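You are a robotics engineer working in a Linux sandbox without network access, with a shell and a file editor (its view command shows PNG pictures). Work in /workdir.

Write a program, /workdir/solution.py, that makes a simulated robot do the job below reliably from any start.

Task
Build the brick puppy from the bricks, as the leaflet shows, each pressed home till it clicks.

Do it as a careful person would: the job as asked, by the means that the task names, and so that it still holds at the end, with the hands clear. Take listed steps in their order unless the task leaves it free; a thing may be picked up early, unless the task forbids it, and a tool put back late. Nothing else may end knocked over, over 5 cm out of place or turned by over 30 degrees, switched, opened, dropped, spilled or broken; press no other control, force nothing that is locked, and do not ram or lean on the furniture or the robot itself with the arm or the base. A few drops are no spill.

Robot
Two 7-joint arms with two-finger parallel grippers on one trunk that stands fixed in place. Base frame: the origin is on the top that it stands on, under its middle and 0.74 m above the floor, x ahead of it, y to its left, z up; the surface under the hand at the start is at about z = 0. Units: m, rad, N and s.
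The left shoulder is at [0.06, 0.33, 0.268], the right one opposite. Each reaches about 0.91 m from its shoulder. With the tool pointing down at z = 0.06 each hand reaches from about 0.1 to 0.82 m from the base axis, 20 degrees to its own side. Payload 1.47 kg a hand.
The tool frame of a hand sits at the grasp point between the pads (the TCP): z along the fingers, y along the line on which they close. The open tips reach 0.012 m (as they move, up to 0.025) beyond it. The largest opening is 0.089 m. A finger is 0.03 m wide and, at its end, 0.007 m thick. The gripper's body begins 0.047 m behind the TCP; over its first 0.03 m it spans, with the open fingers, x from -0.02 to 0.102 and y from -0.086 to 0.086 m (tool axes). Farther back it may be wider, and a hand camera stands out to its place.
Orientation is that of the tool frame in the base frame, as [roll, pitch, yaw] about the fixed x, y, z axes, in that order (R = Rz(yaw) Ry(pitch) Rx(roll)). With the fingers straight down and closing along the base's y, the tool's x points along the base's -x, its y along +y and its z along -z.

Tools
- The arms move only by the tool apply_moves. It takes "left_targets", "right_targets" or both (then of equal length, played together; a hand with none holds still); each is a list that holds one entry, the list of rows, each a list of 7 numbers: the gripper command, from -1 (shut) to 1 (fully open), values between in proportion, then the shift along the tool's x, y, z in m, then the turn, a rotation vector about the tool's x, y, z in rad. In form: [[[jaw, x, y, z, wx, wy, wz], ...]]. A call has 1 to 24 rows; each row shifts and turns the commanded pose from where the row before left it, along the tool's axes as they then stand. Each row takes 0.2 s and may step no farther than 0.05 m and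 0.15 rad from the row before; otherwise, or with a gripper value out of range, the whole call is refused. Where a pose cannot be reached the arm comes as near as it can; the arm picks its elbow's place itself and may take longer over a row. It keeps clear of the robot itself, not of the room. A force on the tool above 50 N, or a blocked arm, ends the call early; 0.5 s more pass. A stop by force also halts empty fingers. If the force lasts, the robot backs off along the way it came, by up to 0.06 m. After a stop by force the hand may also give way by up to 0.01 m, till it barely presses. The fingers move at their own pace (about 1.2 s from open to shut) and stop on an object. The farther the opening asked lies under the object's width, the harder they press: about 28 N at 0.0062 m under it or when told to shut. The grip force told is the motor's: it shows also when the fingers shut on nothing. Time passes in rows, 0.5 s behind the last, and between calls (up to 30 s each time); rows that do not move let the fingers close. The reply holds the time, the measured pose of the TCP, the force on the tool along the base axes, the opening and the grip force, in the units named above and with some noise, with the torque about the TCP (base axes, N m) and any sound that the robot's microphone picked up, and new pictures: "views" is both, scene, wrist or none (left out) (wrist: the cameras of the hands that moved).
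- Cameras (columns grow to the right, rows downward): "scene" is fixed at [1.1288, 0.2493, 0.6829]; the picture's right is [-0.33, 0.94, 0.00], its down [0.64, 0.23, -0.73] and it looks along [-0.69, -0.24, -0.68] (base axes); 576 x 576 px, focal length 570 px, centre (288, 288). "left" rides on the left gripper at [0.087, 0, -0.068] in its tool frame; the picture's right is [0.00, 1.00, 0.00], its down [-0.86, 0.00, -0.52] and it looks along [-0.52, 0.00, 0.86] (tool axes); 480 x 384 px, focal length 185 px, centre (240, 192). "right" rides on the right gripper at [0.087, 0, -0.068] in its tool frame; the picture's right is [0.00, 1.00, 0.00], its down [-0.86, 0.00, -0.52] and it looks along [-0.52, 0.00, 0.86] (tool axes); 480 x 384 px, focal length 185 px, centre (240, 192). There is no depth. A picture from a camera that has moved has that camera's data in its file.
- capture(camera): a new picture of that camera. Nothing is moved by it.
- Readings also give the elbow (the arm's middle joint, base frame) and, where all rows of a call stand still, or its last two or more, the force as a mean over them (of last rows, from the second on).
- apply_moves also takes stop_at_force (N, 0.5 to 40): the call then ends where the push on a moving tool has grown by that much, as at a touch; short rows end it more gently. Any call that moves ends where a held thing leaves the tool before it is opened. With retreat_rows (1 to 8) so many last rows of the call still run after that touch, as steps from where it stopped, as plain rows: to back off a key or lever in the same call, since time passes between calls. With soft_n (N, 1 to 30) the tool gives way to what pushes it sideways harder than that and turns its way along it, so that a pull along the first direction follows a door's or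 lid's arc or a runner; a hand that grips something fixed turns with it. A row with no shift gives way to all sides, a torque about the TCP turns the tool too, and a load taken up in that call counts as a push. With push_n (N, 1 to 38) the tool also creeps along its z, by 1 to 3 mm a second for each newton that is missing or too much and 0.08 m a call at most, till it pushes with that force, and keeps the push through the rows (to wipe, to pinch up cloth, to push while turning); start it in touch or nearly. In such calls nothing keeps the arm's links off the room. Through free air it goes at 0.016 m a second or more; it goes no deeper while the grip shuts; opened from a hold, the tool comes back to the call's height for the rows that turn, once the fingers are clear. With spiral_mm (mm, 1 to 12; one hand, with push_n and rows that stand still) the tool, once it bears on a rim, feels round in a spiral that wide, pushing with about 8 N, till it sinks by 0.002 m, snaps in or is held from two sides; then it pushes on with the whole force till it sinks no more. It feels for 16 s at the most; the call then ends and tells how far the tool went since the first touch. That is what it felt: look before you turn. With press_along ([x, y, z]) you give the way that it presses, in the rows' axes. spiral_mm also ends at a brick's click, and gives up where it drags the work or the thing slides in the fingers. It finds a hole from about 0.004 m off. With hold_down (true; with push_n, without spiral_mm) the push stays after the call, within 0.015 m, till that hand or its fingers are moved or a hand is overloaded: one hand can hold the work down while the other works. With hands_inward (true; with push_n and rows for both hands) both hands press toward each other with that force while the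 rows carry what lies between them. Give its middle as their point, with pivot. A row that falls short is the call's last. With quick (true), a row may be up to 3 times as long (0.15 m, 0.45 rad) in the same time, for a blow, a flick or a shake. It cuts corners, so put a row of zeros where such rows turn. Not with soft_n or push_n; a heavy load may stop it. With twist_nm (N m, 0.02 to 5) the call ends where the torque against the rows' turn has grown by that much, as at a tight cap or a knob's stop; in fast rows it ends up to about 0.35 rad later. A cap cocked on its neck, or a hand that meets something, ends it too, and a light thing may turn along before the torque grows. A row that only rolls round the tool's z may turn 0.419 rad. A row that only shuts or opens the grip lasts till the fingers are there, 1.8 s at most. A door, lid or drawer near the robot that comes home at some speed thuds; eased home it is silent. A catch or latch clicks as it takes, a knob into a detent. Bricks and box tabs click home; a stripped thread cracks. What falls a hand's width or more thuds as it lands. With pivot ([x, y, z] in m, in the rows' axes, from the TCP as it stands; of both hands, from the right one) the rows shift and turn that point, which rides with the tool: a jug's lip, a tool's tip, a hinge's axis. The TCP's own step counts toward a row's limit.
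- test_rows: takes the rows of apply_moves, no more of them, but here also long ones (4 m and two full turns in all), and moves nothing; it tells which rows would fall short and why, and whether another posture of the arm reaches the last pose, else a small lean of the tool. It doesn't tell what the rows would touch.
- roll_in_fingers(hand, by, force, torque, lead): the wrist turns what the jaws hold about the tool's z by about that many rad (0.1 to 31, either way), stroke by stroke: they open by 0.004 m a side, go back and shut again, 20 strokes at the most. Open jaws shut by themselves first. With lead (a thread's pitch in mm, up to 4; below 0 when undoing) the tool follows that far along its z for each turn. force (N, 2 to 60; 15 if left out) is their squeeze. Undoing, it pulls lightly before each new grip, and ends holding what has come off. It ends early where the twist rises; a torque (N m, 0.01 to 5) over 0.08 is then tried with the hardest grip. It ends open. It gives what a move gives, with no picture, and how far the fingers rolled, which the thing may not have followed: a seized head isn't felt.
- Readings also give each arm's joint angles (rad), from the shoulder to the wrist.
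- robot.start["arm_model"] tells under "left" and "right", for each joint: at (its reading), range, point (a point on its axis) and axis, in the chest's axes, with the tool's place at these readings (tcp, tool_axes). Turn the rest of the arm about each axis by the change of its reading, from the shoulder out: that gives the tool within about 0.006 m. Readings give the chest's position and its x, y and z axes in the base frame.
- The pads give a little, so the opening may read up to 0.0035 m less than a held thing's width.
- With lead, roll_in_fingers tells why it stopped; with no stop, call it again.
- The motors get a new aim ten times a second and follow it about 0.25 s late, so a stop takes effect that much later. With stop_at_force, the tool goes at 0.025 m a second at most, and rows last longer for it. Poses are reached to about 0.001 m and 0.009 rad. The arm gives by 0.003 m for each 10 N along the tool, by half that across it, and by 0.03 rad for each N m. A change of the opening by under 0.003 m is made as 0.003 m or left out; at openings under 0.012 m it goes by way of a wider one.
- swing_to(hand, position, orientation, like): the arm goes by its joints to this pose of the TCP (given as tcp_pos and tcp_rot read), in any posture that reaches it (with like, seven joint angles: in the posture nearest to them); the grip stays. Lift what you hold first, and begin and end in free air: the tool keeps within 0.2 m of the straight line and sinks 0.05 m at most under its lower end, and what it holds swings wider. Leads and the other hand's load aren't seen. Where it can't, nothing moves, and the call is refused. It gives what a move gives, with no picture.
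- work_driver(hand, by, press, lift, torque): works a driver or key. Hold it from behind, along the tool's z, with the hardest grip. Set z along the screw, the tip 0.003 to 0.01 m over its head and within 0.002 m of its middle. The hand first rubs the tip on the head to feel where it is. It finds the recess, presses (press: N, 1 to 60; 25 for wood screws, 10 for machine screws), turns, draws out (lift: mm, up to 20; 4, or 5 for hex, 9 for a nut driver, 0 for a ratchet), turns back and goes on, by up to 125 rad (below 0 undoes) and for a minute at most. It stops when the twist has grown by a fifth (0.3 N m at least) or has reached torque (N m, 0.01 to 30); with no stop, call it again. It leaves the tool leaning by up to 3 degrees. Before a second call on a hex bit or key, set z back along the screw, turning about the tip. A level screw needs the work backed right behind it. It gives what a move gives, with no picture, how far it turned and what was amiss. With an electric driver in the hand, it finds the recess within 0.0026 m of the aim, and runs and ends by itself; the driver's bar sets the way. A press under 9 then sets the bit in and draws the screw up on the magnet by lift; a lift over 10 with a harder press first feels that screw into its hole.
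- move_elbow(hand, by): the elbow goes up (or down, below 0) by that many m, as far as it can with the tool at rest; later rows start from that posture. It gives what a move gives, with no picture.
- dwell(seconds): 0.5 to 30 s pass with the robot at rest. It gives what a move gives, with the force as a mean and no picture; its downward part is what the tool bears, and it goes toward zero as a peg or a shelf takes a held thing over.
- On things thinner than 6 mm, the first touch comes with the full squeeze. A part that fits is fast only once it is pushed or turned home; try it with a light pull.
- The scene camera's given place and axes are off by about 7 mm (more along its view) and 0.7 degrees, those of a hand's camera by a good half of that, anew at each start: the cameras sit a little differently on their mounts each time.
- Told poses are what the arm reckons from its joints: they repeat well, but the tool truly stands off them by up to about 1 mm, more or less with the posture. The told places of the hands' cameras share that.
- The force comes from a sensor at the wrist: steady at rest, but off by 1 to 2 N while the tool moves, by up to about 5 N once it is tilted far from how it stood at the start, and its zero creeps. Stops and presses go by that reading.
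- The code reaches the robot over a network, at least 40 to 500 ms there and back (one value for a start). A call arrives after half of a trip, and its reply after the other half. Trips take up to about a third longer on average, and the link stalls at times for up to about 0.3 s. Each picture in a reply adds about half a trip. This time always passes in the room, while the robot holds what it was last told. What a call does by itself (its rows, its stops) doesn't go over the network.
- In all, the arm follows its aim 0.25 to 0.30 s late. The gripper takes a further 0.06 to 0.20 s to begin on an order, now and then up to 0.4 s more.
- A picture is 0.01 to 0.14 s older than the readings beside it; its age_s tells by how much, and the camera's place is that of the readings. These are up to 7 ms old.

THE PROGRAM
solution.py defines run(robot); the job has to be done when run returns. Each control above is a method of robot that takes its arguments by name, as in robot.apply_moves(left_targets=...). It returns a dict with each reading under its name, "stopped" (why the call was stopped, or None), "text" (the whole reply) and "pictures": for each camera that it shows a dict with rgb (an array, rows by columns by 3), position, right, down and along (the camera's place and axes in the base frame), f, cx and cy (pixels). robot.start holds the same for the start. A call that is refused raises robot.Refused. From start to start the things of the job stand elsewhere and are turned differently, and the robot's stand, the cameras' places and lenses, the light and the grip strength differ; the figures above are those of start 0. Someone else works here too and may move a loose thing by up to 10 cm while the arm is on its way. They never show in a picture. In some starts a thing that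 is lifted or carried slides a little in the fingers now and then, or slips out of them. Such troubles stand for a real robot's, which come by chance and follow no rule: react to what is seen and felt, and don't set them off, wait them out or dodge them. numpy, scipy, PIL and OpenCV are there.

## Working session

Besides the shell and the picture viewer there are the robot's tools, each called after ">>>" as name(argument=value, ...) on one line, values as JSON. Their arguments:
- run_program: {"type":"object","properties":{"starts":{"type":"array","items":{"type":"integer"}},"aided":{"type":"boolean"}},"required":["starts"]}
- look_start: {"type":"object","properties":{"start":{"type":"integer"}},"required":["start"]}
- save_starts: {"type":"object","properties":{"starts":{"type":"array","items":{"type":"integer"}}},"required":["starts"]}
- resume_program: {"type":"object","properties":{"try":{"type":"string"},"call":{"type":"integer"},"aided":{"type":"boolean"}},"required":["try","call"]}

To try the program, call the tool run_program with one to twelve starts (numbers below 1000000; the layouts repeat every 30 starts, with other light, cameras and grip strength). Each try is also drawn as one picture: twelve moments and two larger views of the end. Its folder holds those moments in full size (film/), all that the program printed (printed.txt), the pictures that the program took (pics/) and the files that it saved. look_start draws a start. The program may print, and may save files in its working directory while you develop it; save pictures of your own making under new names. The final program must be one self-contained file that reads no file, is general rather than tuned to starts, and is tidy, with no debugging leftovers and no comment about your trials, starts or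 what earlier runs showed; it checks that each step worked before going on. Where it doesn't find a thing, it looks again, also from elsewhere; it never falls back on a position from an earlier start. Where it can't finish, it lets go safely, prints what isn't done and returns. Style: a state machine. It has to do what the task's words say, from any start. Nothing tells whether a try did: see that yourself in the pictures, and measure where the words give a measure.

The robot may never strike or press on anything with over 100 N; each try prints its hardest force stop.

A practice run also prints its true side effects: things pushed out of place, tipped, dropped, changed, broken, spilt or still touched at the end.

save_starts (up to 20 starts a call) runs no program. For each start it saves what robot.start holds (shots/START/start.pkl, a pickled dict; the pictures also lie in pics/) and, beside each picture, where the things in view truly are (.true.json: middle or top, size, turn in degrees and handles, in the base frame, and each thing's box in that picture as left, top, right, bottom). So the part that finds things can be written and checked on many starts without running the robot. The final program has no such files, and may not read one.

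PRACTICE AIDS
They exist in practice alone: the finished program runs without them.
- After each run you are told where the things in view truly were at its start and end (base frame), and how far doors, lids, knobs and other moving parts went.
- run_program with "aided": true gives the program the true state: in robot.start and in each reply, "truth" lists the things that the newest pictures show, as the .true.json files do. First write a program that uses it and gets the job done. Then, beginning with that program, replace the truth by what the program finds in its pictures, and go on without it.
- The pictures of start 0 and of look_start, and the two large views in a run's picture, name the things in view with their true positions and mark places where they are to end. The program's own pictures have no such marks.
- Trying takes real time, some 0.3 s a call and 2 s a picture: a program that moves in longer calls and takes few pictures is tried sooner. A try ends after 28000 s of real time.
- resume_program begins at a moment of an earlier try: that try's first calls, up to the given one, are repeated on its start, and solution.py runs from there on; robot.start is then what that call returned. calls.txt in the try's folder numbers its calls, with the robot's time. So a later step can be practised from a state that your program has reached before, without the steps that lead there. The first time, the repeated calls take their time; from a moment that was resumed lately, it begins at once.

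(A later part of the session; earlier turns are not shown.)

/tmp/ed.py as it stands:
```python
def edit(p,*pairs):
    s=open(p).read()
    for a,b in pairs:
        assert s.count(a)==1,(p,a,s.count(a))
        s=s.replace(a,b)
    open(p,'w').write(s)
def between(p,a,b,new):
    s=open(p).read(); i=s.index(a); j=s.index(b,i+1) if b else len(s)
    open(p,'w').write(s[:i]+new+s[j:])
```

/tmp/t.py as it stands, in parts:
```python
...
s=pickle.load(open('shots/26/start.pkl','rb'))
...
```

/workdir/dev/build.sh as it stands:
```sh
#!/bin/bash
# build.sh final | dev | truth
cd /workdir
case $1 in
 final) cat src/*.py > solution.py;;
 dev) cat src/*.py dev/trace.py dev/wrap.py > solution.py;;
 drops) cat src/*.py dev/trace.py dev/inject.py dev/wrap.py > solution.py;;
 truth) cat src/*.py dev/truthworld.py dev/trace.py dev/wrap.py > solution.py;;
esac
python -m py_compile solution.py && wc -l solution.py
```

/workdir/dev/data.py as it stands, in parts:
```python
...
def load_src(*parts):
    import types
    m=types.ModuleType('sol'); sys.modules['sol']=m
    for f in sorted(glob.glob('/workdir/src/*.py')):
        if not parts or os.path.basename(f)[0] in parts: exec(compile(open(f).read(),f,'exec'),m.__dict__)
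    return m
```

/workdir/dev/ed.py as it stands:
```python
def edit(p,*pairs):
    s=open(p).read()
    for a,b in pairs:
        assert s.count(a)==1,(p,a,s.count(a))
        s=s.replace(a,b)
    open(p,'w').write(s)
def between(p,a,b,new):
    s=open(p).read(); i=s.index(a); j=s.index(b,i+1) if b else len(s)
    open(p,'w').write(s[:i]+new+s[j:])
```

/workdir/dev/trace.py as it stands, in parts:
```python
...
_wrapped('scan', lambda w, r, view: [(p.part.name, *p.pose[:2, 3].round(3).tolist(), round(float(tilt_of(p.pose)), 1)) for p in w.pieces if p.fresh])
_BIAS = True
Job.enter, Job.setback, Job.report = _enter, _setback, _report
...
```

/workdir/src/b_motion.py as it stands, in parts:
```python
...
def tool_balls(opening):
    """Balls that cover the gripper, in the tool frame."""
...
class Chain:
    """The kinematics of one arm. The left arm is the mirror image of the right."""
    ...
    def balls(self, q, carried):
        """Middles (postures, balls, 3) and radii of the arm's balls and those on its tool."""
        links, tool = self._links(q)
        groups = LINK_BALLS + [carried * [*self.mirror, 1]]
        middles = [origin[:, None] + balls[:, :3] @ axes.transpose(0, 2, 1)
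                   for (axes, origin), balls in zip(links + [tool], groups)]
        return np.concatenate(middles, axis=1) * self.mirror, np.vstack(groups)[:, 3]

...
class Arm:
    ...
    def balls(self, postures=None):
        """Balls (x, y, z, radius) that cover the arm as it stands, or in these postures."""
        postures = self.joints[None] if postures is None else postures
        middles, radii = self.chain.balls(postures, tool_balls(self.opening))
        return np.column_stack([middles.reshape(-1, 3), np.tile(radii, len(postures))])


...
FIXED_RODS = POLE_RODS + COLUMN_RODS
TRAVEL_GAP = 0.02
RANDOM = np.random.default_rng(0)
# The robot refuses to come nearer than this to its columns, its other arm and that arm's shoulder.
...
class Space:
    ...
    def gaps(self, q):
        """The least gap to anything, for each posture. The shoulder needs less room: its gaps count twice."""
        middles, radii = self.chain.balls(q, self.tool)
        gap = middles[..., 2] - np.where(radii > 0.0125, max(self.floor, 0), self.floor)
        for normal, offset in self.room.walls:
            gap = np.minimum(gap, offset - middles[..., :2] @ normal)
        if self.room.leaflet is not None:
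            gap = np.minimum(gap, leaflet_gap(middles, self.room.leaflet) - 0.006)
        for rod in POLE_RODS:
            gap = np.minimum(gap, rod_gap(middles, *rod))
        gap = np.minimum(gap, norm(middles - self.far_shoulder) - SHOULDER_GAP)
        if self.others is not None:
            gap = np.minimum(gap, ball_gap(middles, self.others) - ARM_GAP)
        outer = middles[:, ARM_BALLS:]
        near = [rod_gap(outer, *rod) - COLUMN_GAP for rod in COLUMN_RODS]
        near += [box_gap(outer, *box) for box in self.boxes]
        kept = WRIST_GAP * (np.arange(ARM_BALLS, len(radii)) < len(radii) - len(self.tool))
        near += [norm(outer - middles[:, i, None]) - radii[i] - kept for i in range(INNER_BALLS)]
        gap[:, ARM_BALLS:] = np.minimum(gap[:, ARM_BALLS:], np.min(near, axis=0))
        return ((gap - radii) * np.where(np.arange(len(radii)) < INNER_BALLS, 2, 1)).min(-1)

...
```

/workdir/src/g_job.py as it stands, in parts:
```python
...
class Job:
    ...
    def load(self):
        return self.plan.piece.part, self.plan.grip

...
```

```bash
cd /workdir; cp /tmp/final_v1.py solution.py; cat dev/t_wall.py; cat dev/data.py; grep -n "ROOM" runs/029_start*/notes.txt | cut -c1-500; grep -n -B4 -A3 "passed its limit\|blocked" runs/029_start*/notes.txt | cut -c1-330
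```

```text
from data import *
S=load_src('a','b')
TABLES=pickle.load(open('tables.pkl','rb'))
for d in sorted(glob.glob('/workdir/runs/01[5-9]*')+glob.glob('/workdir/runs/02*')):
    if not os.path.exists(d+'/log.pkl'): continue
    i=int(d.split('start')[1]); f,h,L=TABLES[i%30]; back=f[:2,1]@f[:2,3]+h[1]; n=f[:2,1]
    if min(back-n@np.array([0.06,y]) for y in (.33,-.33))>0.25: continue
    log=pickle.load(open(d+'/log.pkl','rb')); st=log[0][2]; out=[]
    for hand in ('left','right'):
        ch=S.Chain(hand,st['arm_model'][hand]['range'])
        Q=np.array([r[hand+'_joint angles'] for _,_,r in log if isinstance(r,dict) and hand+'_joint angles' in r])
        Q=np.vstack([np.linspace(a,b,6) for a,b in zip(Q,Q[1:]) if abs(a-b).max()>0.01]+[Q[:1]])
        mid,r=ch.balls(Q,S.tool_balls(0.05)); g=back-mid[...,:2]@n-r
        k=np.unravel_index(g.argmin(),g.shape)
        if g.min()<0.03: out.append((hand,'start %.3f'%g[-1].min(),'min %.3f'%g.min(),'ball',int(k[1]),'z %.2f'%mid[k][2]))
    print(os.path.basename(d),i%30,'sh %.3f'%min(back-n@np.array([0.06,y]) for y in (.33,-.33)),out,'leant' in open(d+'/notes.txt').read())
"""Loading of saved starts and recorded runs."""
import pickle, glob, json, os, re, sys
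import numpy as np, cv2
np.set_printoptions(precision=4, suppress=True, linewidth=170)
NAMES = {'green base plate':'BASE','white two-by-two brick':'WHITE','orange two-by-two brick':'ORANGE','brown two-by-three brick':'BROWN3','brown two-by-two brick':'BROWN2',
 'white two-by-two sloped brick':'TAIL','red two-by-two building plate':'COLLAR','brown two-by-four brick':'BROWN4','black two-by-four brick':'BLACK4','beige two-by-two sloped brick':'SNOUT','brown two-by-two building tile':'TILE'}
def shot(i): return pickle.load(open(f'/workdir/shots/{i}/start.pkl','rb'))
def layout(i):
    "true things of a layout"
    th={}
    for n in (i%30,i%30+30):
        for c in ['scene','left','right']:
            f=f'/workdir/shots/{n}/pics/000_{c}.true.json'
            if os.path.exists(f):
                for t in json.load(open(f))['things']:
                    if all(np.linalg.norm(np.subtract(t['centre'],k[1]))>0.01 for k in th): th[(t['name'],tuple(t['centre']))]=t
    return list(th.values())
class Pic(dict):
    def __missing__(s,k):
        if k!='rgb': raise KeyError(k)
        return cv2.imread(s['file'])[...,::-1].copy()
def load_log(run):
    "list of (name, kwargs, reply) with the pictures put back"
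    d=run if os.path.isdir(run) else glob.glob(f'/workdir/runs/{run}*')[0]
    log=pickle.load(open(d+'/log.pkl','rb'))
    files={c:sorted(glob.glob(f'{d}/pics/*_{c}.png'),key=lambda f:int(os.path.basename(f).split('_')[0])) for c in ('scene','left','right')}
    for name,kw,r in log:
        if isinstance(r,dict):
            for c,p in list(r['pictures'].items()):
                r['pictures'][c]=Pic(p,file=files[c].pop(0))
    return log
def load_src(*parts):
    import types
    m=types.ModuleType('sol'); sys.modules['sol']=m
    for f in sorted(glob.glob('/workdir/src/*.py')):
        if not parts or os.path.basename(f)[0] in parts: exec(compile(open(f).read(),f,'exec'),m.__dict__)
    return m
runs/029_start1/notes.txt:37:ROOM [ 0.4412 -0.0321] 3.12413936106985 [0.6908 0.4276] [(array([-0.0175, -0.9998]), np.float64(0.4870019773460217)), (array([-0.9998,  0.0175]), np.float64(0.36911472891221564)), (array([ 0.9998, -0.0175]), np.float64(1.2524321475209514))] [ 0.4    -0.2442] 3.0630528372500483 [(array([[ 1.    ,  0.    ,  0.    ,  1.0188],
runs/029_start2127/notes.txt:37:ROOM [0.3492 0.0747] 0.7897614865274342 [0.698  0.4362] [(array([ 0.7102, -0.704 ]), np.float64(0.6666040911641167)), (array([0.704 , 0.7102]), np.float64(1.1168895087278488)), (array([-0.704 , -0.7102]), np.float64(0.519127713769798))] [ 0.5  -0.06] -2.491457507221905 [(array([[ 0.6225, -0.7826,  0.    ,  0.9987],
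runs/029_start4/notes.txt:37:ROOM [ 0.45   -0.0425] 0.0 [0.685 0.43 ] [(array([ 0., -1.]), np.float64(0.5075000000000177)), (array([1., 0.]), np.float64(1.2550000000000021)), (array([-1., -0.]), np.float64(0.3549999999999994))] [ 0.565 -0.225] 3.128502684199836 [(array([[ 0.7071, -0.7071,  0.    ,  1.02  ],
runs/029_start2127/notes.txt-108-  #61 swing left 157.6  [0.4408, 0.0578, 0.3419] F [-0.1, 0.1, -0.1] w 0.0464 
runs/029_start2127/notes.txt-109-  #62 swing left 160.1  [0.6125, 0.4302, 0.1806] F [-0.3, 0.1, 0.1] w 0.0464 
runs/029_start2127/notes.txt-110-SIGHT [ 0.42 -0.42  0.  ] 0.18
runs/029_start2127/notes.txt-111-  #63 swing right 164.4  [0.1925, -0.4002, 0.4207] F [0.6, 0.1, -0.3] w 0.0464 
runs/029_start2127/notes.txt:112:  #64 swing right 166.2  [0.3576, -0.4291, 0.2476] F [0.3, 0.3, -0.6] w 0.0464 ['stops so far: 1, the hardest at 50 N', 'stopped (right hand): the force on the tool passed its limit at 50 N (the readings are from after the stop); the commanded pose is now the measured one']
runs/029_start2127/notes.txt-113-SIGHT [-0.24 -0.2   0.  ] 0.18
runs/029_start2127/notes.txt-114-  #65 swing right 168.5  [0.2793, -0.161, 0.3151] F [0.1, 0.0, 0.2] w 0.0464 ['stops so far: 1, the hardest at 50 N']
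runs/029_start2127/notes.txt-115-  #66 swing right 170.5  [0.0456, -0.1096, 0.3739] F [0.3, 0.1, -0.4] w 0.0464 ['stops so far: 1, the hardest at 50 N']
--
runs/029_start4/notes.txt-301-  #215 swing right 520.9  [0.1468, -0.1409, 0.5972] F [-0.1, 1.1, -0.5] w 0.046 
runs/029_start4/notes.txt-302-  #216 swing right 522.8  [-0.0299, -0.1287, 0.542] F [-0.1, 0.9, 0.2] w 0.046 
runs/029_start4/notes.txt-303-  #217 swing right 525.1  [-0.1551, -0.2623, 0.4727] F [0.1, 1.2, -0.3] w 0.046 
runs/029_start4/notes.txt-304-  #218 swing right 526.5  [-0.1431, -0.3001, 0.3556] F [-0.1, 1.0, -0.1] w 0.046 
runs/029_start4/notes.txt:305:  #219 swing right 527.8  [-0.1353, -0.3099, 0.3075] F [-0.1, 1.1, -0.2] w 0.046 ['the right upper arm leant on something, up to 20 N', 'stops so far: 1', 'stopped (right hand): the arm was blocked (upper arm on something outside); the commanded pose is now the measured one']
runs/029_start4/notes.txt-306-SIGHT [0.86 0.02 0.  ] None
runs/029_start4/notes.txt-307-  #220 swing left 530.2  [0.6049, 0.0721, 0.2999] F [0.5, -0.7, 0.5] w 0.0464 ['stops so far: 1']
runs/029_start4/notes.txt-308-SIGHT [0.86 0.24 0.  ] None
```

```bash
cd /workdir/dev; cat > t_hit.py <<'E'
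from data import *
S=load_src('a','b')
TABLES=pickle.load(open('tables.pkl','rb'))
for run,calls in (('029_start2127',(63,64)),('029_start4',(217,218,219))):
    i=int(run.split('start')[1]); f,h,L=TABLES[i%30]; n=f[:2,1]; back=n@f[:2,3]+h[1]
    print(run,'table',f[:2,3],h,n,back)
    log=[l for l in pickle.load(open('../runs/'+run+'/log.pkl','rb')) if l[0]!='note']; st=log[0][2]
    ch=S.Chain('right',st['arm_model']['right']['range'])
    for c in calls:
        name,kw,r=log[c]
        for what,q in (('got',r['right_joint angles']),('aim',kw['like'])):
            mid,rad=ch.balls(np.array([q]),S.tool_balls(0.046)); g=(back-mid[0,:,:2]@n-rad)
            k=np.argsort(g)[:4]
            print(c,what,np.round(q,2),[(int(j),round(g[j],3),'z%.2f'%mid[0,j,2],'along %.2f'%((mid[0,j,:2]-f[:2,3])@f[:2,0])) for j in k])
E
python t_hit.py; python - <<'E'
from PIL import Image
ims=[Image.open('/workdir/runs/%s/pics/%s.png'%a).convert('RGB') for a in (('029_start2127','000_scene'),('029_start4','000_scene'))]
W=Image.new('RGB',(1536,768))
for i,im in enumerate(ims): W.paste(im.resize((768,768),Image.LANCZOS),(i*768,0))
W.save('/workdir/v/w.png')
E
```

```text
029_start2127 table [0.3956 0.1349] [0.6261 0.439 ] [ 0.7013 -0.7128] 0.6203363539657705
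63 got [-0.47 -1.   -0.    2.2  -0.    1.94 -0.26] [(30, np.float64(0.102), 'z0.50', 'along 0.47'), (31, np.float64(0.137), 'z0.53', 'along 0.49'), (22, np.float64(0.154), 'z0.67', 'along 0.52'), (26, np.float64(0.155), 'z0.53', 'along 0.53')]
63 aim [-0.49 -1.    0.    2.2   0.    1.94 -0.27] [(30, np.float64(0.102), 'z0.50', 'along 0.47'), (31, np.float64(0.137), 'z0.53', 'along 0.49'), (22, np.float64(0.154), 'z0.67', 'along 0.52'), (26, np.float64(0.155), 'z0.53', 'along 0.53')]
64 got [-0.31 -0.54 -0.    2.48 -0.    1.22 -0.27] [(30, np.float64(-0.026), 'z0.33', 'along 0.36'), (31, np.float64(0.005), 'z0.35', 'along 0.38'), (42, np.float64(0.011), 'z0.30', 'along 0.46'), (22, np.float64(0.013), 'z0.50', 'along 0.42')]
64 aim [-0.27 -0.41 -0.    2.59  0.    0.97 -0.27] [(30, np.float64(-0.031), 'z0.26', 'along 0.33'), (31, np.float64(-0.001), 'z0.29', 'along 0.36'), (42, np.float64(0.001), 'z0.23', 'along 0.44'), (26, np.float64(0.007), 'z0.29', 'along 0.41')]
029_start4 table [ 0.4446 -0.0327] [0.686  0.4259] [-0.0127 -0.9999] 0.4530016560881061
217 got [ 2.72 -0.69  0.05  1.9   0.04  1.93  0.44] [(4, np.float64(-0.026), 'z0.36', 'along 0.34'), (3, np.float64(-0.015), 'z0.31', 'along 0.38'), (8, np.float64(-0.009), 'z0.53', 'along 0.26'), (2, np.float64(-0.004), 'z0.27', 'along 0.41')]
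217 aim [ 2.84 -0.68 -0.    1.9   0.    1.93  0.5 ] [(4, np.float64(-0.021), 'z0.36', 'along 0.33'), (3, np.float64(-0.014), 'z0.31', 'along 0.37'), (2, np.float64(-0.007), 'z0.27', 'along 0.40'), (8, np.float64(0.008), 'z0.53', 'along 0.25')]
218 got [ 2.7  -0.94  0.15  2.38  0.12  1.7   0.45] [(8, np.float64(-0.042), 'z0.48', 'along 0.21'), (4, np.float64(-0.035), 'z0.34', 'along 0.33'), (3, np.float64(-0.019), 'z0.30', 'along 0.37'), (7, np.float64(-0.005), 'z0.42', 'along 0.21')]
218 aim [ 2.81 -0.93  0.1   2.38  0.08  1.69  0.52] [(4, np.float64(-0.028), 'z0.34', 'along 0.32'), (8, np.float64(-0.019), 'z0.48', 'along 0.20'), (3, np.float64(-0.017), 'z0.30', 'along 0.36'), (2, np.float64(-0.006), 'z0.27', 'along 0.41')]
219 got [ 2.75 -1.01  0.16  2.54  0.14  1.62  0.48] [(8, np.float64(-0.039), 'z0.46', 'along 0.19'), (4, np.float64(-0.034), 'z0.33', 'along 0.32'), (3, np.float64(-0.019), 'z0.30', 'along 0.36'), (2, np.float64(-0.005), 'z0.27', 'along 0.41')]
219 aim [ 2.89 -1.17  0.14  2.86  0.13  1.46  0.59] [(4, np.float64(-0.026), 'z0.31', 'along 0.30'), (3, np.float64(-0.017), 'z0.29', 'along 0.35'), (8, np.float64(-0.016), 'z0.43', 'along 0.14'), (2, np.float64(-0.008), 'z0.27', 'along 0.40')]
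```

View /workdir/v/w.png

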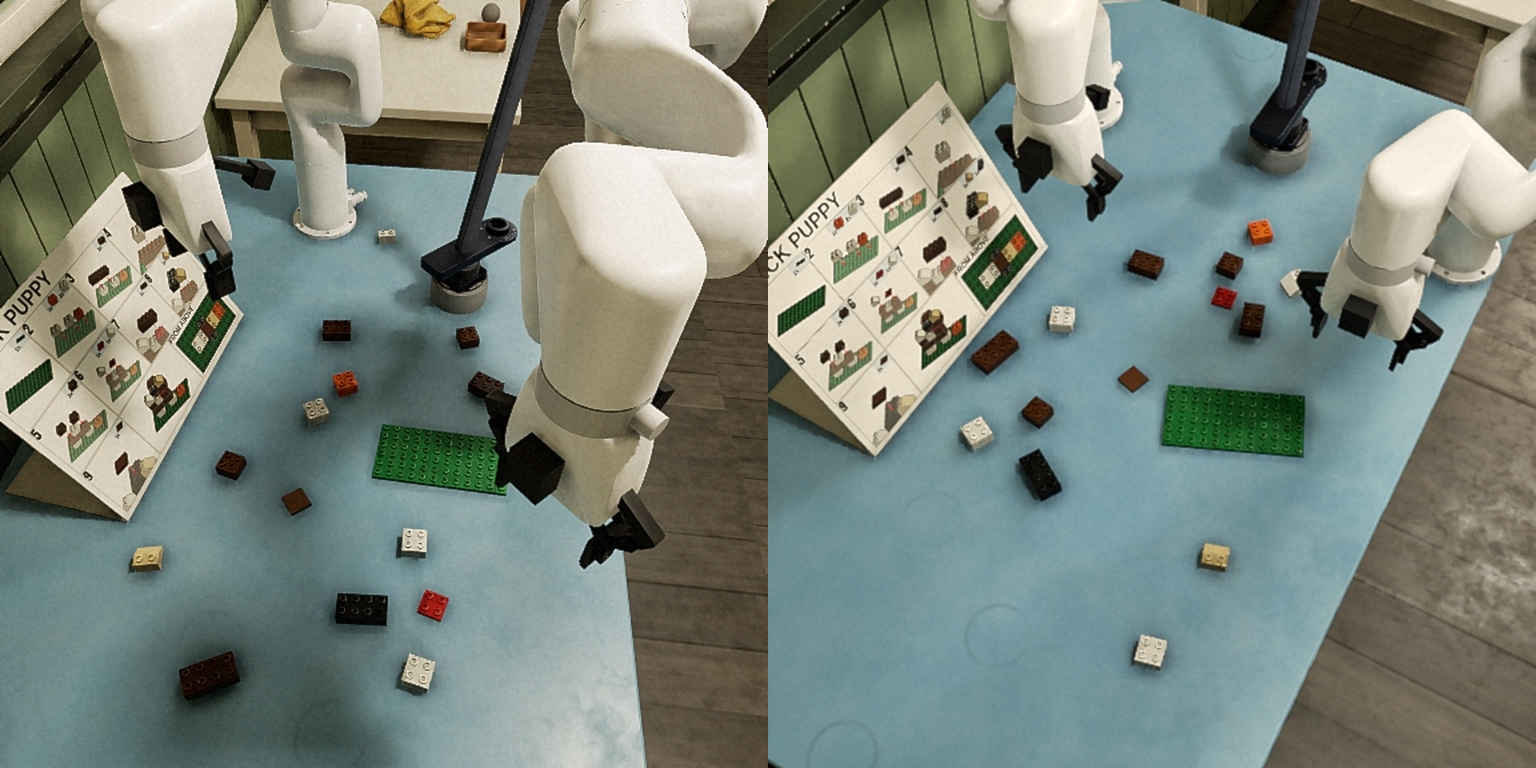

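```bash
cd /workdir/dev; export OMP_NUM_THREADS=1; timeout 500 python t_wall.py | cut -c1-220; cat frames.py | head -60; cat tables.py | head -40
```

```text
015_start34 4 sh 0.124 [('right', 'start 0.029', 'min -0.012', 'ball', 10, 'z 0.56')] False
016_start37 7 sh 0.145 [('right', 'start -0.084', 'min -0.084', 'ball', 10, 'z 0.52')] False
016_start41 11 sh 0.140 [('right', 'start -0.084', 'min -0.084', 'ball', 10, 'z 0.52')] False
016_start43 13 sh 0.150 [('right', 'start -0.038', 'min -0.038', 'ball', 10, 'z 0.54')] False
018_start101 11 sh 0.140 [('right', 'start -0.043', 'min -0.043', 'ball', 10, 'z 0.54')] False
018_start103 13 sh 0.150 [('right', 'start -0.041', 'min -0.041', 'ball', 10, 'z 0.53')] False
018_start97 7 sh 0.145 [('right', 'start -0.074', 'min -0.074', 'ball', 10, 'z 0.53')] False
019_start103 13 sh 0.150 [('right', 'start 0.014', 'min 0.014', 'ball', 19, 'z 0.69')] False
020_start103 13 sh 0.150 [('right', 'start 0.014', 'min 0.014', 'ball', 19, 'z 0.69')] False
021_start103 13 sh 0.150 [('right', 'start 0.014', 'min 0.014', 'ball', 19, 'z 0.69')] False
022_start103 13 sh 0.150 [('right', 'start 0.014', 'min 0.014', 'ball', 19, 'z 0.69')] False
023_start103 13 sh 0.150 [('right', 'start 0.014', 'min 0.014', 'ball', 19, 'z 0.69')] False
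025_start116 26 sh 0.150 [('right', 'start 0.060', 'min -0.045', 'ball', 30, 'z 0.51')] True
025_start118 28 sh 0.130 [('right', 'start -0.073', 'min -0.073', 'ball', 10, 'z 0.54')] False
025_start120 0 sh 0.155 [('right', 'start -0.063', 'min -0.063', 'ball', 10, 'z 0.52')] False
025_start121 1 sh 0.140 [('right', 'start -0.033', 'min -0.033', 'ball', 10, 'z 0.55')] False
025_start124 4 sh 0.124 [('right', 'start 0.009', 'min -0.010', 'ball', 10, 'z 0.56')] False
026_start146 26 sh 0.150 [('right', 'start 0.051', 'min 0.010', 'ball', 10, 'z 0.56')] False
026_start148 28 sh 0.130 [('right', 'start -0.066', 'min -0.066', 'ball', 10, 'z 0.54')] False
026_start151 1 sh 0.140 [('right', 'start -0.076', 'min -0.076', 'ball', 10, 'z 0.53')] False
026_start157 7 sh 0.145 [('right', 'start -0.056', 'min -0.056', 'ball', 10, 'z 0.54')] False
029_start1 1 sh 0.140 [('right', 'start -0.026', 'min -0.026', 'ball', 10, 'z 0.55')] False
029_start4 4 sh 0.124 [('right', 'start 0.011', 'min -0.048', 'ball', 10, 'z 0.55')] True
"""All wrist pictures of a recorded run, with the job's state and the truth."""
from data import *
from types import SimpleNamespace as NS
def frames_of(run):
    log=load_log(run); start=log[0][2]; last=start; state=('START',0); out=[]; call=0
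    for name,kw,r in log:
        if name=='note':
            if kw.startswith('STATE'): state=(kw.split()[1],int(kw.split()[2]))
            continue
        if name!='start': call+=1
        if not isinstance(r,dict): continue
        if 'left_tcp_pos' in r: last=r
        for cam,p in r['pictures'].items():
            if cam=='scene': continue
            out.append(NS(run=run,cam=cam,pic=p,truth=r.get('truth'),reading=last,state=state[0],n=state[1],call=call,start=start,file=p['file']))
    return out
class FakeRobot:
    def __init__(s,start): s.start=start
def arms_of(S,fr):
    arms=[S.Arm(FakeRobot(fr.start),h) for h in ('left','right')]
    for a in arms: a._read(fr.reading)
    return arms
def view_of(S,fr,trim=np.eye(4)):
    v=S.View(fr.pic,fr.cam,trim,S.robot_balls(arms_of(S,fr),.009 if np.allclose(trim,np.eye(4)) else .002)); v.rgb=fr.pic['rgb']; v.fr=fr
    return v
def things(S,fr):
    out=[]
    for t in fr.truth or []:
        if t['name'] in NAMES:
            part=getattr(S,NAMES[t['name']]); c=t['centre']
            out.append((part,S.flat(c[0],c[1],np.radians(t['yaw']),c[2]-part.full_height/2),t))
    return out
from data import *
S=load_src('a','b','c')
from types import SimpleNamespace as NS
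out={}
for i in range(30):
    V=[]
    for n in (i,i+30):
        if not os.path.exists(f'/workdir/shots/{n}'): continue
        s=shot(n); arms=[S.Arm(NS(start=s),h) for h in ('left','right')]
        V+=[S.View(p,c,np.eye(4),S.robot_balls(arms)) for c,p in s['pictures'].items()]
    L=[t for t in layout(i) if t['name']=='leaflet'][0]
    Lt=S.flat(*L['centre'][:2],np.radians(L['yaw']))@S.pose((0,-0.0965,0))
    room=S.Room(); room.leaflet=Lt
    room._find_table(*room._votes(V),0.5)
    f,h=room.table
    k=np.round((S.yaw_of(Lt)-S.yaw_of(f))/S.QUARTER); f=f@S.flat(0,0,k*S.QUARTER); h=h[::-1] if k%2 else h
    back=f[:2,1]@f[:2,3]+h[1]
    print(i,f[:2,3],'yaw %.1f'%np.degrees(S.yaw_of(f)),h*2,'leaflet rel %.1f'%np.degrees(S.wrap(S.yaw_of(Lt)-S.yaw_of(f))),'wall behind %.3f'%(back-f[:2,1]@Lt[:2,3]),'leaflet along %.2f'%(f[:2,0]@(Lt[:2,3]-f[:2,3])),'shoulder-wall %.3f'%min(back-f[:2,1]@(0.06,y) for y in (.33,-.33)))
    out[i]=(f,h,Lt)
pickle.dump(out,open('/workdir/dev/tables.pkl','wb'))
```

```bash
cd /workdir; python - <<'E'
import json,cv2,numpy as np
d='runs/027_start2127/pics/'
n=np.array([0.7102,-0.704,0]); a=np.array([0.704,0.7102,0]); edge=0.6316
ims=[]
for name in ('000_scene',):
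  for off in (0.015,):
    j=json.load(open(d+name+'.json')); im=cv2.imread(d+name+'.png')
    u,z=np.meshgrid(np.arange(-0.4,0.5,0.001),np.arange(0.6,-0.05,-0.001))
    P=(edge+off)*n+u[...,None]*a+z[...,None]*np.array([0,0,1.])-j['position']
    w=P@j['along']
    m=cv2.remap(im,np.float32(P@j['right']/w*j['f']+j['cx']),np.float32(P@j['down']/w*j['f']+j['cy']),cv2.INTER_LINEAR)
    for zz in np.arange(0,0.6,0.1):
        y=int((0.6-zz)*1000); cv2.line(m,(0,y),(60,y),(0,0,255)); cv2.putText(m,'%.1f'%zz,(62,y),0,0.5,(0,0,255))
    ims.append(m)
import glob
best=[]
for f in glob.glob(d+'*.json'):
    j=json.load(open(f)); best.append((np.dot(j['along'],n)+j['position'][2]*2,f))
best.sort(reverse=True); print(best[:6])
for _,f in best[:3]:
    j=json.load(open(f)); im=cv2.imread(f[:-4]+'png')
    c=np.dot(j['position'],a)
    P=(edge+0.015)*n+(u+c)[...,None]*a+z[...,None]*np.array([0,0,1.])-j['position']
    w=(P@j['along']).clip(1e-3)
    m=cv2.remap(im,np.float32(P@j['right']/w*j['f']+j['cx']),np.float32(P@j['down']/w*j['f']+j['cy']),cv2.INTER_LINEAR)
    for zz in np.arange(0,0.6,0.1):
        y=int((0.6-zz)*1000); cv2.line(m,(0,y),(60,y),(0,0,255)); cv2.putText(m,'%.1f'%zz,(62,y),0,0.5,(0,0,255))
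    ims.append(m)
cv2.imwrite('v/w.png',cv2.resize(np.vstack([np.hstack(ims[:2]),np.hstack(ims[2:])]),None,fx=.75,fy=.75))
E
```

```text
[(np.float64(1.79189428), 'runs/027_start2127/pics/000_scene.json'), (np.float64(1.26382926), 'runs/027_start2127/pics/601_left.json'), (np.float64(1.26305296), 'runs/027_start2127/pics/594_left.json'), (np.float64(1.2500106), 'runs/027_start2127/pics/559_right.json'), (np.float64(1.2493593), 'runs/027_start2127/pics/882_left.json'), (np.float64(1.24566998), 'runs/027_start2127/pics/877_left.json')]
```

View /workdir/v/w.png

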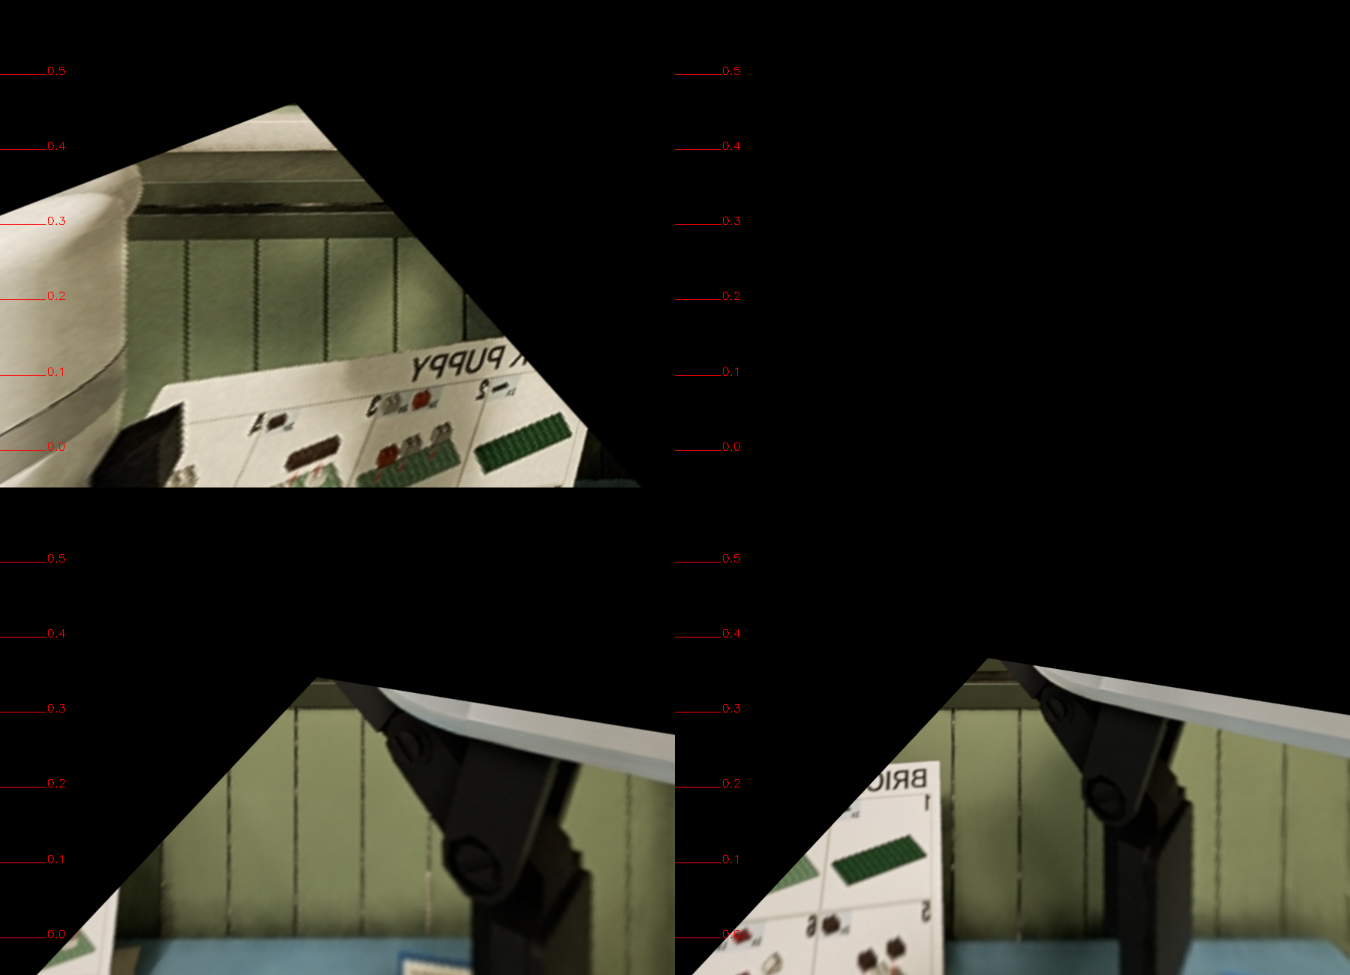

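```bash
cd /workdir; cp -r src /tmp/src_bak6; cd dev; python - <<'E'
from ed import *
edit('/workdir/src/b_motion.py',
("""        for normal, offset in self.room.walls:
            gap = np.minimum(gap, offset - middles[..., :2] @ normal)
""","""        for normal, offset in self.room.walls:
            to_wall = offset - middles[..., :2] @ normal
            to_sill = np.hypot(to_wall + SILL_RADIUS - SILL_DEPTH, middles[..., 2] - SILL_HEIGHT) - SILL_RADIUS
            gap = np.min([gap, to_wall, to_sill], axis=0)
"""),
("""TRAVEL_GAP = 0.02
""","""SILL_HEIGHT, SILL_DEPTH, SILL_RADIUS = 0.335, 0.028, 0.07       # what juts out from a wall
TRAVEL_GAP = 0.02
"""))
E
sed -i 's/^_BIAS = True/_BIAS = False/' trace.py; export OMP_NUM_THREADS=1; cat mock.py | head -80; (timeout 560 python mock.py $(seq 0 14) > /tmp/m1.txt 2>&1 &  timeout 560 python mock.py $(seq 15 29) > /tmp/m2.txt 2>&1; wait); cat /tmp/m1.txt /tmp/m2.txt | cut -c1-200
```

```text
"""A kinematic stand-in for the robot, to exercise the planner and the state machine."""
from data import *
import time
S=load_src()
notes=[]
S.note=lambda *a: notes.append(' '.join(map(str,a))); S._time=time
import traceback; S._traceback=traceback
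exec(open('/workdir/dev/trace.py').read(),S.__dict__); S._BIAS=False
TABLES=pickle.load(open('/workdir/dev/tables.pkl','rb'))
R=S.Rotation
class Mock:
    class Refused(Exception): pass
    def __init__(s,i):
        s.start=shot(i%40 if i<40 else i%30); s.count=0; s.swings=0; s.path=0
        s.ch={h:S.Chain(h,s.start['arm_model'][h]['range']) for h in ('left','right')}
        s.q={h:np.array(s.start[h+'_joint angles']) for h in s.ch}; s.w={h:0.0888 for h in s.ch}; s.held={h:None for h in s.ch}
        s.things=[[getattr(S,NAMES[t['name']]),S.flat(*t['centre'][:2],np.radians(t['yaw']))] for t in layout(i) if t['name'] in NAMES]; s.heard=''; s.qlog=[]
        f,h,L=TABLES[i%30]; rng=np.random.default_rng(i); plate=[t for t in s.things if t[0] is S.BASE][0]
        if i>=40: s.things=[plate]
        for part in S.PARTS:
            while sum(t[0] is part for t in s.things)<sum(st.part is part for st in S.LEAFLET_STEPS):
                p=np.r_[rng.uniform(-0.06,0.86),rng.uniform(-0.7,0.74),0]; d=[S.norm(p[:2]-(0.06,y)) for y in (.33,-.33)]
                if (abs(S.apply(S.inverse(f),p)[:2])<(0.65,0.39)).all() and 0.11<min(d)<0.85 and S.norm(p)>0.095 and S.leaflet_gap(p,L)>0.04 and S.apply(S.inverse(L),p)[1]<0 and S.box_gap(p,*S.BASE.box(plate[1]))>0.04 and all(S.norm(p-t[1][:3,3])>0.06 for t in s.things) and S.norm(p-plate[1][:3,3])<0.5 and (p[0]>0.05 or S.norm(p)>0.15):
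                    s.things.append([part,S.flat(p[0],p[1],rng.uniform(-3.14,3.14))])
    def ik(s,h,T):
        q=s.q[h].copy()
        for _ in range(6):
            F=s.ch[h].tool(q); e=np.r_[T[:3,3]-F[:3,3],F[:3,:3]@S.turn_between(F,T)]
            if np.linalg.norm(e)<1e-5: break
            J=[]
            for k in range(7):
                G=s.ch[h].tool(q+1e-5*np.eye(7)[k]); J.append(np.r_[G[:3,3]-F[:3,3],F[:3,:3]@S.turn_between(F,G)]/1e-5)
            J=np.array(J).T; q=q+J.T@np.linalg.solve(J@J.T+1e-6*np.eye(6),e)
            q=q.clip(*s.ch[h].limits.T)
        s.q[h]=q
    def reply(s,stopped=None):
        r={'stopped':stopped,'text':s.heard,'pictures':{'left':1,'right':1}}; s.heard=''; s.count+=1
        for h in s.ch:
            T=s.ch[h].tool(s.q[h])
            if s.held[h]: s.held[h][0][1]=T@s.held[h][1]
            r.update({h+'_tcp_pos':T[:3,3],h+'_tcp_rot':R.from_matrix(T[:3,:3]).as_euler('xyz'),h+'_joint angles':s.q[h],h+'_ft_force':[0,0,0],h+'_ft_torque':[0,0,0],h+'_grip_width':s.w[h]})
        return r
    def move_elbow(s,hand,by): return s.reply()
    def swing_to(s,hand,position,orientation,like):
        s.swings+=1; s.q[hand]=np.array(like); return s.reply()
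    def apply_moves(s,views,stop_at_force=None,push_n=None,soft_n=None,**kw):
        h=list(kw)[0].split('_')[0]; rows=np.array(kw[h+'_targets'][0]); T=s.ch[h].tool(s.q[h])
        assert len(rows)<=24 and S.norm(rows[:,1:4]).max()<=0.05 and S.norm(rows[:,4:]).max()<=0.15, rows
        want=(rows[0,0]+1)/2*0.0888
        if s.held[h]:
            if want>s.w[h]:
                t=s.held[h][0]; s.held[h]=None; s.w[h]=want
                if S.box_gap(t[1][:3,3]*[1,1,0],*S.BASE.box([f for p,f in s.things if p is S.BASE][0]))>0.01: t[1]=S.flat(*t[1][:2,3],S.yaw_of(t[1]))
        elif want==0:
            tip=S.apply(T,(0,0,0.02)); t=min(s.things[1:] if s.things[0][0] is S.BASE else [t for t in s.things if t[0] is not S.BASE],key=lambda t:S.norm(t[1][:3,3]-tip))
            if S.norm(t[1][:3,3]-tip)<0.03: s.held[h]=(t,S.inverse(T)@t[1]); s.w[h]=np.ptp(S.apply(t[1],t[0].corners)@T[:3,1])
            else: s.w[h]=0
        else: s.w[h]=want
        if not stop_at_force and len(rows)==3 and 0.0029<rows[:,3].sum()<0.0031 and sys._getframe(4).f_code.co_name=='push':
            s.heard='heard: click'
        if sys._getframe(4).f_code.co_name=='drag_plate' and S.norm(rows[0,1:3])>0.002:
            for t in s.things:
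                if t[0] is S.BASE or t[1][2,3]>0.004: t[1]=S.shifted(t[1],T[:3,:3]@rows[:,1:4].sum(0))
            print('drag',T[:3,:3]@rows[:,1:4].sum(0))
        for k,row in enumerate(rows):
            T=T@S.twist(row[1:])
            if stop_at_force==3 and k==6: s.ik(h,T); return s.reply('stopped')
        s.ik(h,T); return s.reply()
class MockWorld(S.World):
    def look(self,arm):
        m=arm.robot; v=type('V',(),{})(); arm.picture(); v.tool=arm.tool; m.pics=getattr(m,'pics',0)+1
        v.truth=[(p,f.copy(),{'tilt':0}) for p,f in m.things]; return v
    def survey(self,views):
        f,h,L=TABLES[self.arms[0].robot.layout]; r=self.room
        back=f[:2,1]@f[:2,3]+h[1]; h=np.array([0.7,0.44]); r.table=(f,h); r.leaflet=L
        r.walls=[(f[:2,1],back+0.03),(f[:2,0],f[:2,0]@f[:2,3]+0.82),(-f[:2,0],-f[:2,0]@f[:2,3]+0.82)]
        self.scan(views[0]); return True
    def scan(self,view):
        self.find_plate(view); self.pieces=[S.Piece(p,S.shifted(f,-f[2,3]*S.Z),.1,True,False,{p:0}) for p,f,t in view.truth if p is not S.BASE and f[2,3]<0.004]
    def find_plate(self,view,hiders=()):
presses 11111111111111
The puppy is built.
0 built 14 calls 377 swings 94 pics 91 cal ['left', 'right'] approaches 15 ['11 black 2x4 brick-0.60'] 9 s
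presses 22222222222222
The puppy is built.
1 built 14 calls 399 swings 88 pics 101 cal ['left', 'right'] approaches 17 ['4 brown 2x3 brick 1.00', '5 white 2x2 brick 0.25', '11 black 2x4 brick 0.25'] 13 s
presses 33333333333333
The puppy is built.
2 built 14 calls 350 swings 67 pics 91 cal ['right', 'left'] approaches 15 ['4 brown 2x3 brick-0.60'] 7 s
presses 44444444444444
The puppy is built.
3 built 14 calls 379 swings 84 pics 96 cal ['left', 'right'] approaches 16 ['7 brown 2x2 brick-0.60', '10 brown 2x4 brick-0.45'] 11 s
presses 55555555555555
The puppy is built.
4 built 14 calls 361 swings 80 pics 91 cal ['right', 'left'] approaches 15 ['5 white 2x2 brick-0.45'] 7 s
presses 66666666666666
The puppy is built.
5 built 14 calls 384 swings 89 pics 96 cal ['left', 'right'] approaches 16 ['4 brown 2x3 brick-0.60', '5 white 2x2 brick-0.60'] 10 s
presses 77777777777777
The puppy is built.
6 built 14 calls 369 swings 88 pics 91 cal ['left', 'right'] approaches 15 ['5 white 2x2 brick-0.45'] 8 s
presses 88888888888888
The puppy is built.
7 built 14 calls 413 swings 100 pics 101 cal ['left', 'right'] approaches 17 ['4 brown 2x3 brick-0.45', '7 brown 2x2 brick 0.85', '11 black 2x4 brick 0.50'] 14 s
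presses 99999999999999
The puppy is built.
8 built 14 calls 360 swings 79 pics 91 cal ['left', 'right'] approaches 15 ['5 white 2x2 brick-0.60'] 11 s
presses 99999999999999
The puppy is built.
9 built 14 calls 350 swings 72 pics 87 cal ['right'] approaches 15 ['11 black 2x4 brick 0.00'] 8 s
presses 99999999999999
The puppy is built.
10 built 14 calls 395 swings 99 pics 96 cal ['left', 'right'] approaches 16 ['5 white 2x2 brick-0.60', '10 brown 2x4 brick-0.45'] 15 s
presses 99999999999999
The puppy is built.
11 built 14 calls 349 swings 71 pics 87 cal ['left'] approaches 15 ['11 black 2x4 brick 0.50'] 6 s
presses 99999999999999
The puppy is built.
12 built 14 calls 424 swings 100 pics 106 cal ['left', 'right'] approaches 18 ['2 orange 2x2 brick-0.45', '11 black 2x4 brick-0.60', '12 beige slope-0.60', '13 brown tile-0.45'] 15 s
presses 99999999999999
The puppy is built.
13 built 14 calls 440 swings 113 pics 106 cal ['right', 'left'] approaches 18 ['5 white 2x2 brick 0.85', '9 red 2x2 plate 0.25', '11 black 2x4 brick 0.50', '13 brown tile 0.70'] 12 s
presses 99999999999999
The puppy is built.
14 built 14 calls 366 swings 84 pics 91 cal ['right', 'left'] approaches 15 ['9 red 2x2 plate-0.60'] 11 s
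presses 11111111111111
The puppy is built.
15 built 14 calls 458 swings 120 pics 111 cal ['right', 'left'] approaches 19 ['1 white 2x2 brick-0.25', '5 white 2x2 brick-0.45', '10 brown 2x4 brick 0.25', '12 beige slope-0.60', '13 brown tile-0.45
presses 22222222222222
The puppy is built.
16 built 14 calls 372 swings 75 pics 92 cal ['right'] approaches 16 ['5 white 2x2 brick-0.45', '7 brown 2x2 brick-0.45'] 8 s
presses 33333333333333
The puppy is built.
17 built 14 calls 354 swings 77 pics 87 cal ['right'] approaches 15 ['9 red 2x2 plate-0.60'] 8 s
presses 44444444444444
The puppy is built.
18 built 14 calls 349 swings 67 pics 91 cal ['right', 'left'] approaches 15 ['9 red 2x2 plate-0.45'] 6 s
presses 55555555555555
The puppy is built.
19 built 14 calls 372 swings 91 pics 91 cal ['right', 'left'] approaches 15 ['4 brown 2x3 brick-0.60'] 9 s
presses 66666666666666
The puppy is built.
20 built 14 calls 495 swings 141 pics 116 cal ['left', 'right'] approaches 20 ['0 white 2x2 brick-0.45', '1 white 2x2 brick-0.45', '5 white 2x2 brick-0.45', '7 brown 2x2 brick-0.60', '10 brown 2x4 bri
drag [ 0.0318  0.0318 -0.    ]
presses 77777777777777
The puppy is built.
21 built 14 calls 393 swings 101 pics 95 cal ['right', 'left'] approaches 15 ['9 red 2x2 plate 0.25'] 10 s
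presses 88888888888888
The puppy is built.
22 built 14 calls 371 swings 90 pics 91 cal ['left', 'right'] approaches 15 ['11 black 2x4 brick-0.45'] 11 s
presses 99999999999999
The puppy is built.
23 built 14 calls 379 swings 97 pics 91 cal ['left', 'right'] approaches 15 ['13 brown tile-0.25'] 8 s
presses 99999999999999
The puppy is built.
24 built 14 calls 361 swings 80 pics 86 cal ['right', 'left'] approaches 14 [] 4 s
presses 99999999999999
The puppy is built.
25 built 14 calls 421 swings 109 pics 101 cal ['right', 'left'] approaches 17 ['2 orange 2x2 brick-0.45', '9 red 2x2 plate-0.60', '11 black 2x4 brick-0.25'] 13 s
presses 99999999999999
The puppy is built.
26 built 14 calls 454 swings 112 pics 111 cal ['right', 'left'] approaches 19 ['4 brown 2x3 brick-0.25', '8 white slope-0.60', '9 red 2x2 plate 0.25', '10 brown 2x4 brick 0.25', '11 black 2x4 brick 0.
drag [ 0.045 -0.    -0.   ]
presses 99999999999999
The puppy is built.
27 built 14 calls 439 swings 134 pics 100 cal ['right', 'left'] approaches 16 ['4 brown 2x3 brick-0.45', '8 white slope-0.45'] 18 s
presses 99999999999999
The puppy is built.
28 built 14 calls 378 swings 81 pics 96 cal ['left', 'right'] approaches 16 ['2 orange 2x2 brick-0.60', '4 brown 2x3 brick-0.60'] 13 s
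presses 99999999999999
The puppy is built.
29 built 14 calls 416 swings 112 pics 97 cal ['left'] approaches 17 ['7 brown 2x2 brick-0.45', '10 brown 2x4 brick 0.25', '12 beige slope-0.60'] 38 s
```

```bash
cd /workdir; bash dev/build.sh dev
```

```text
2538 solution.py
```

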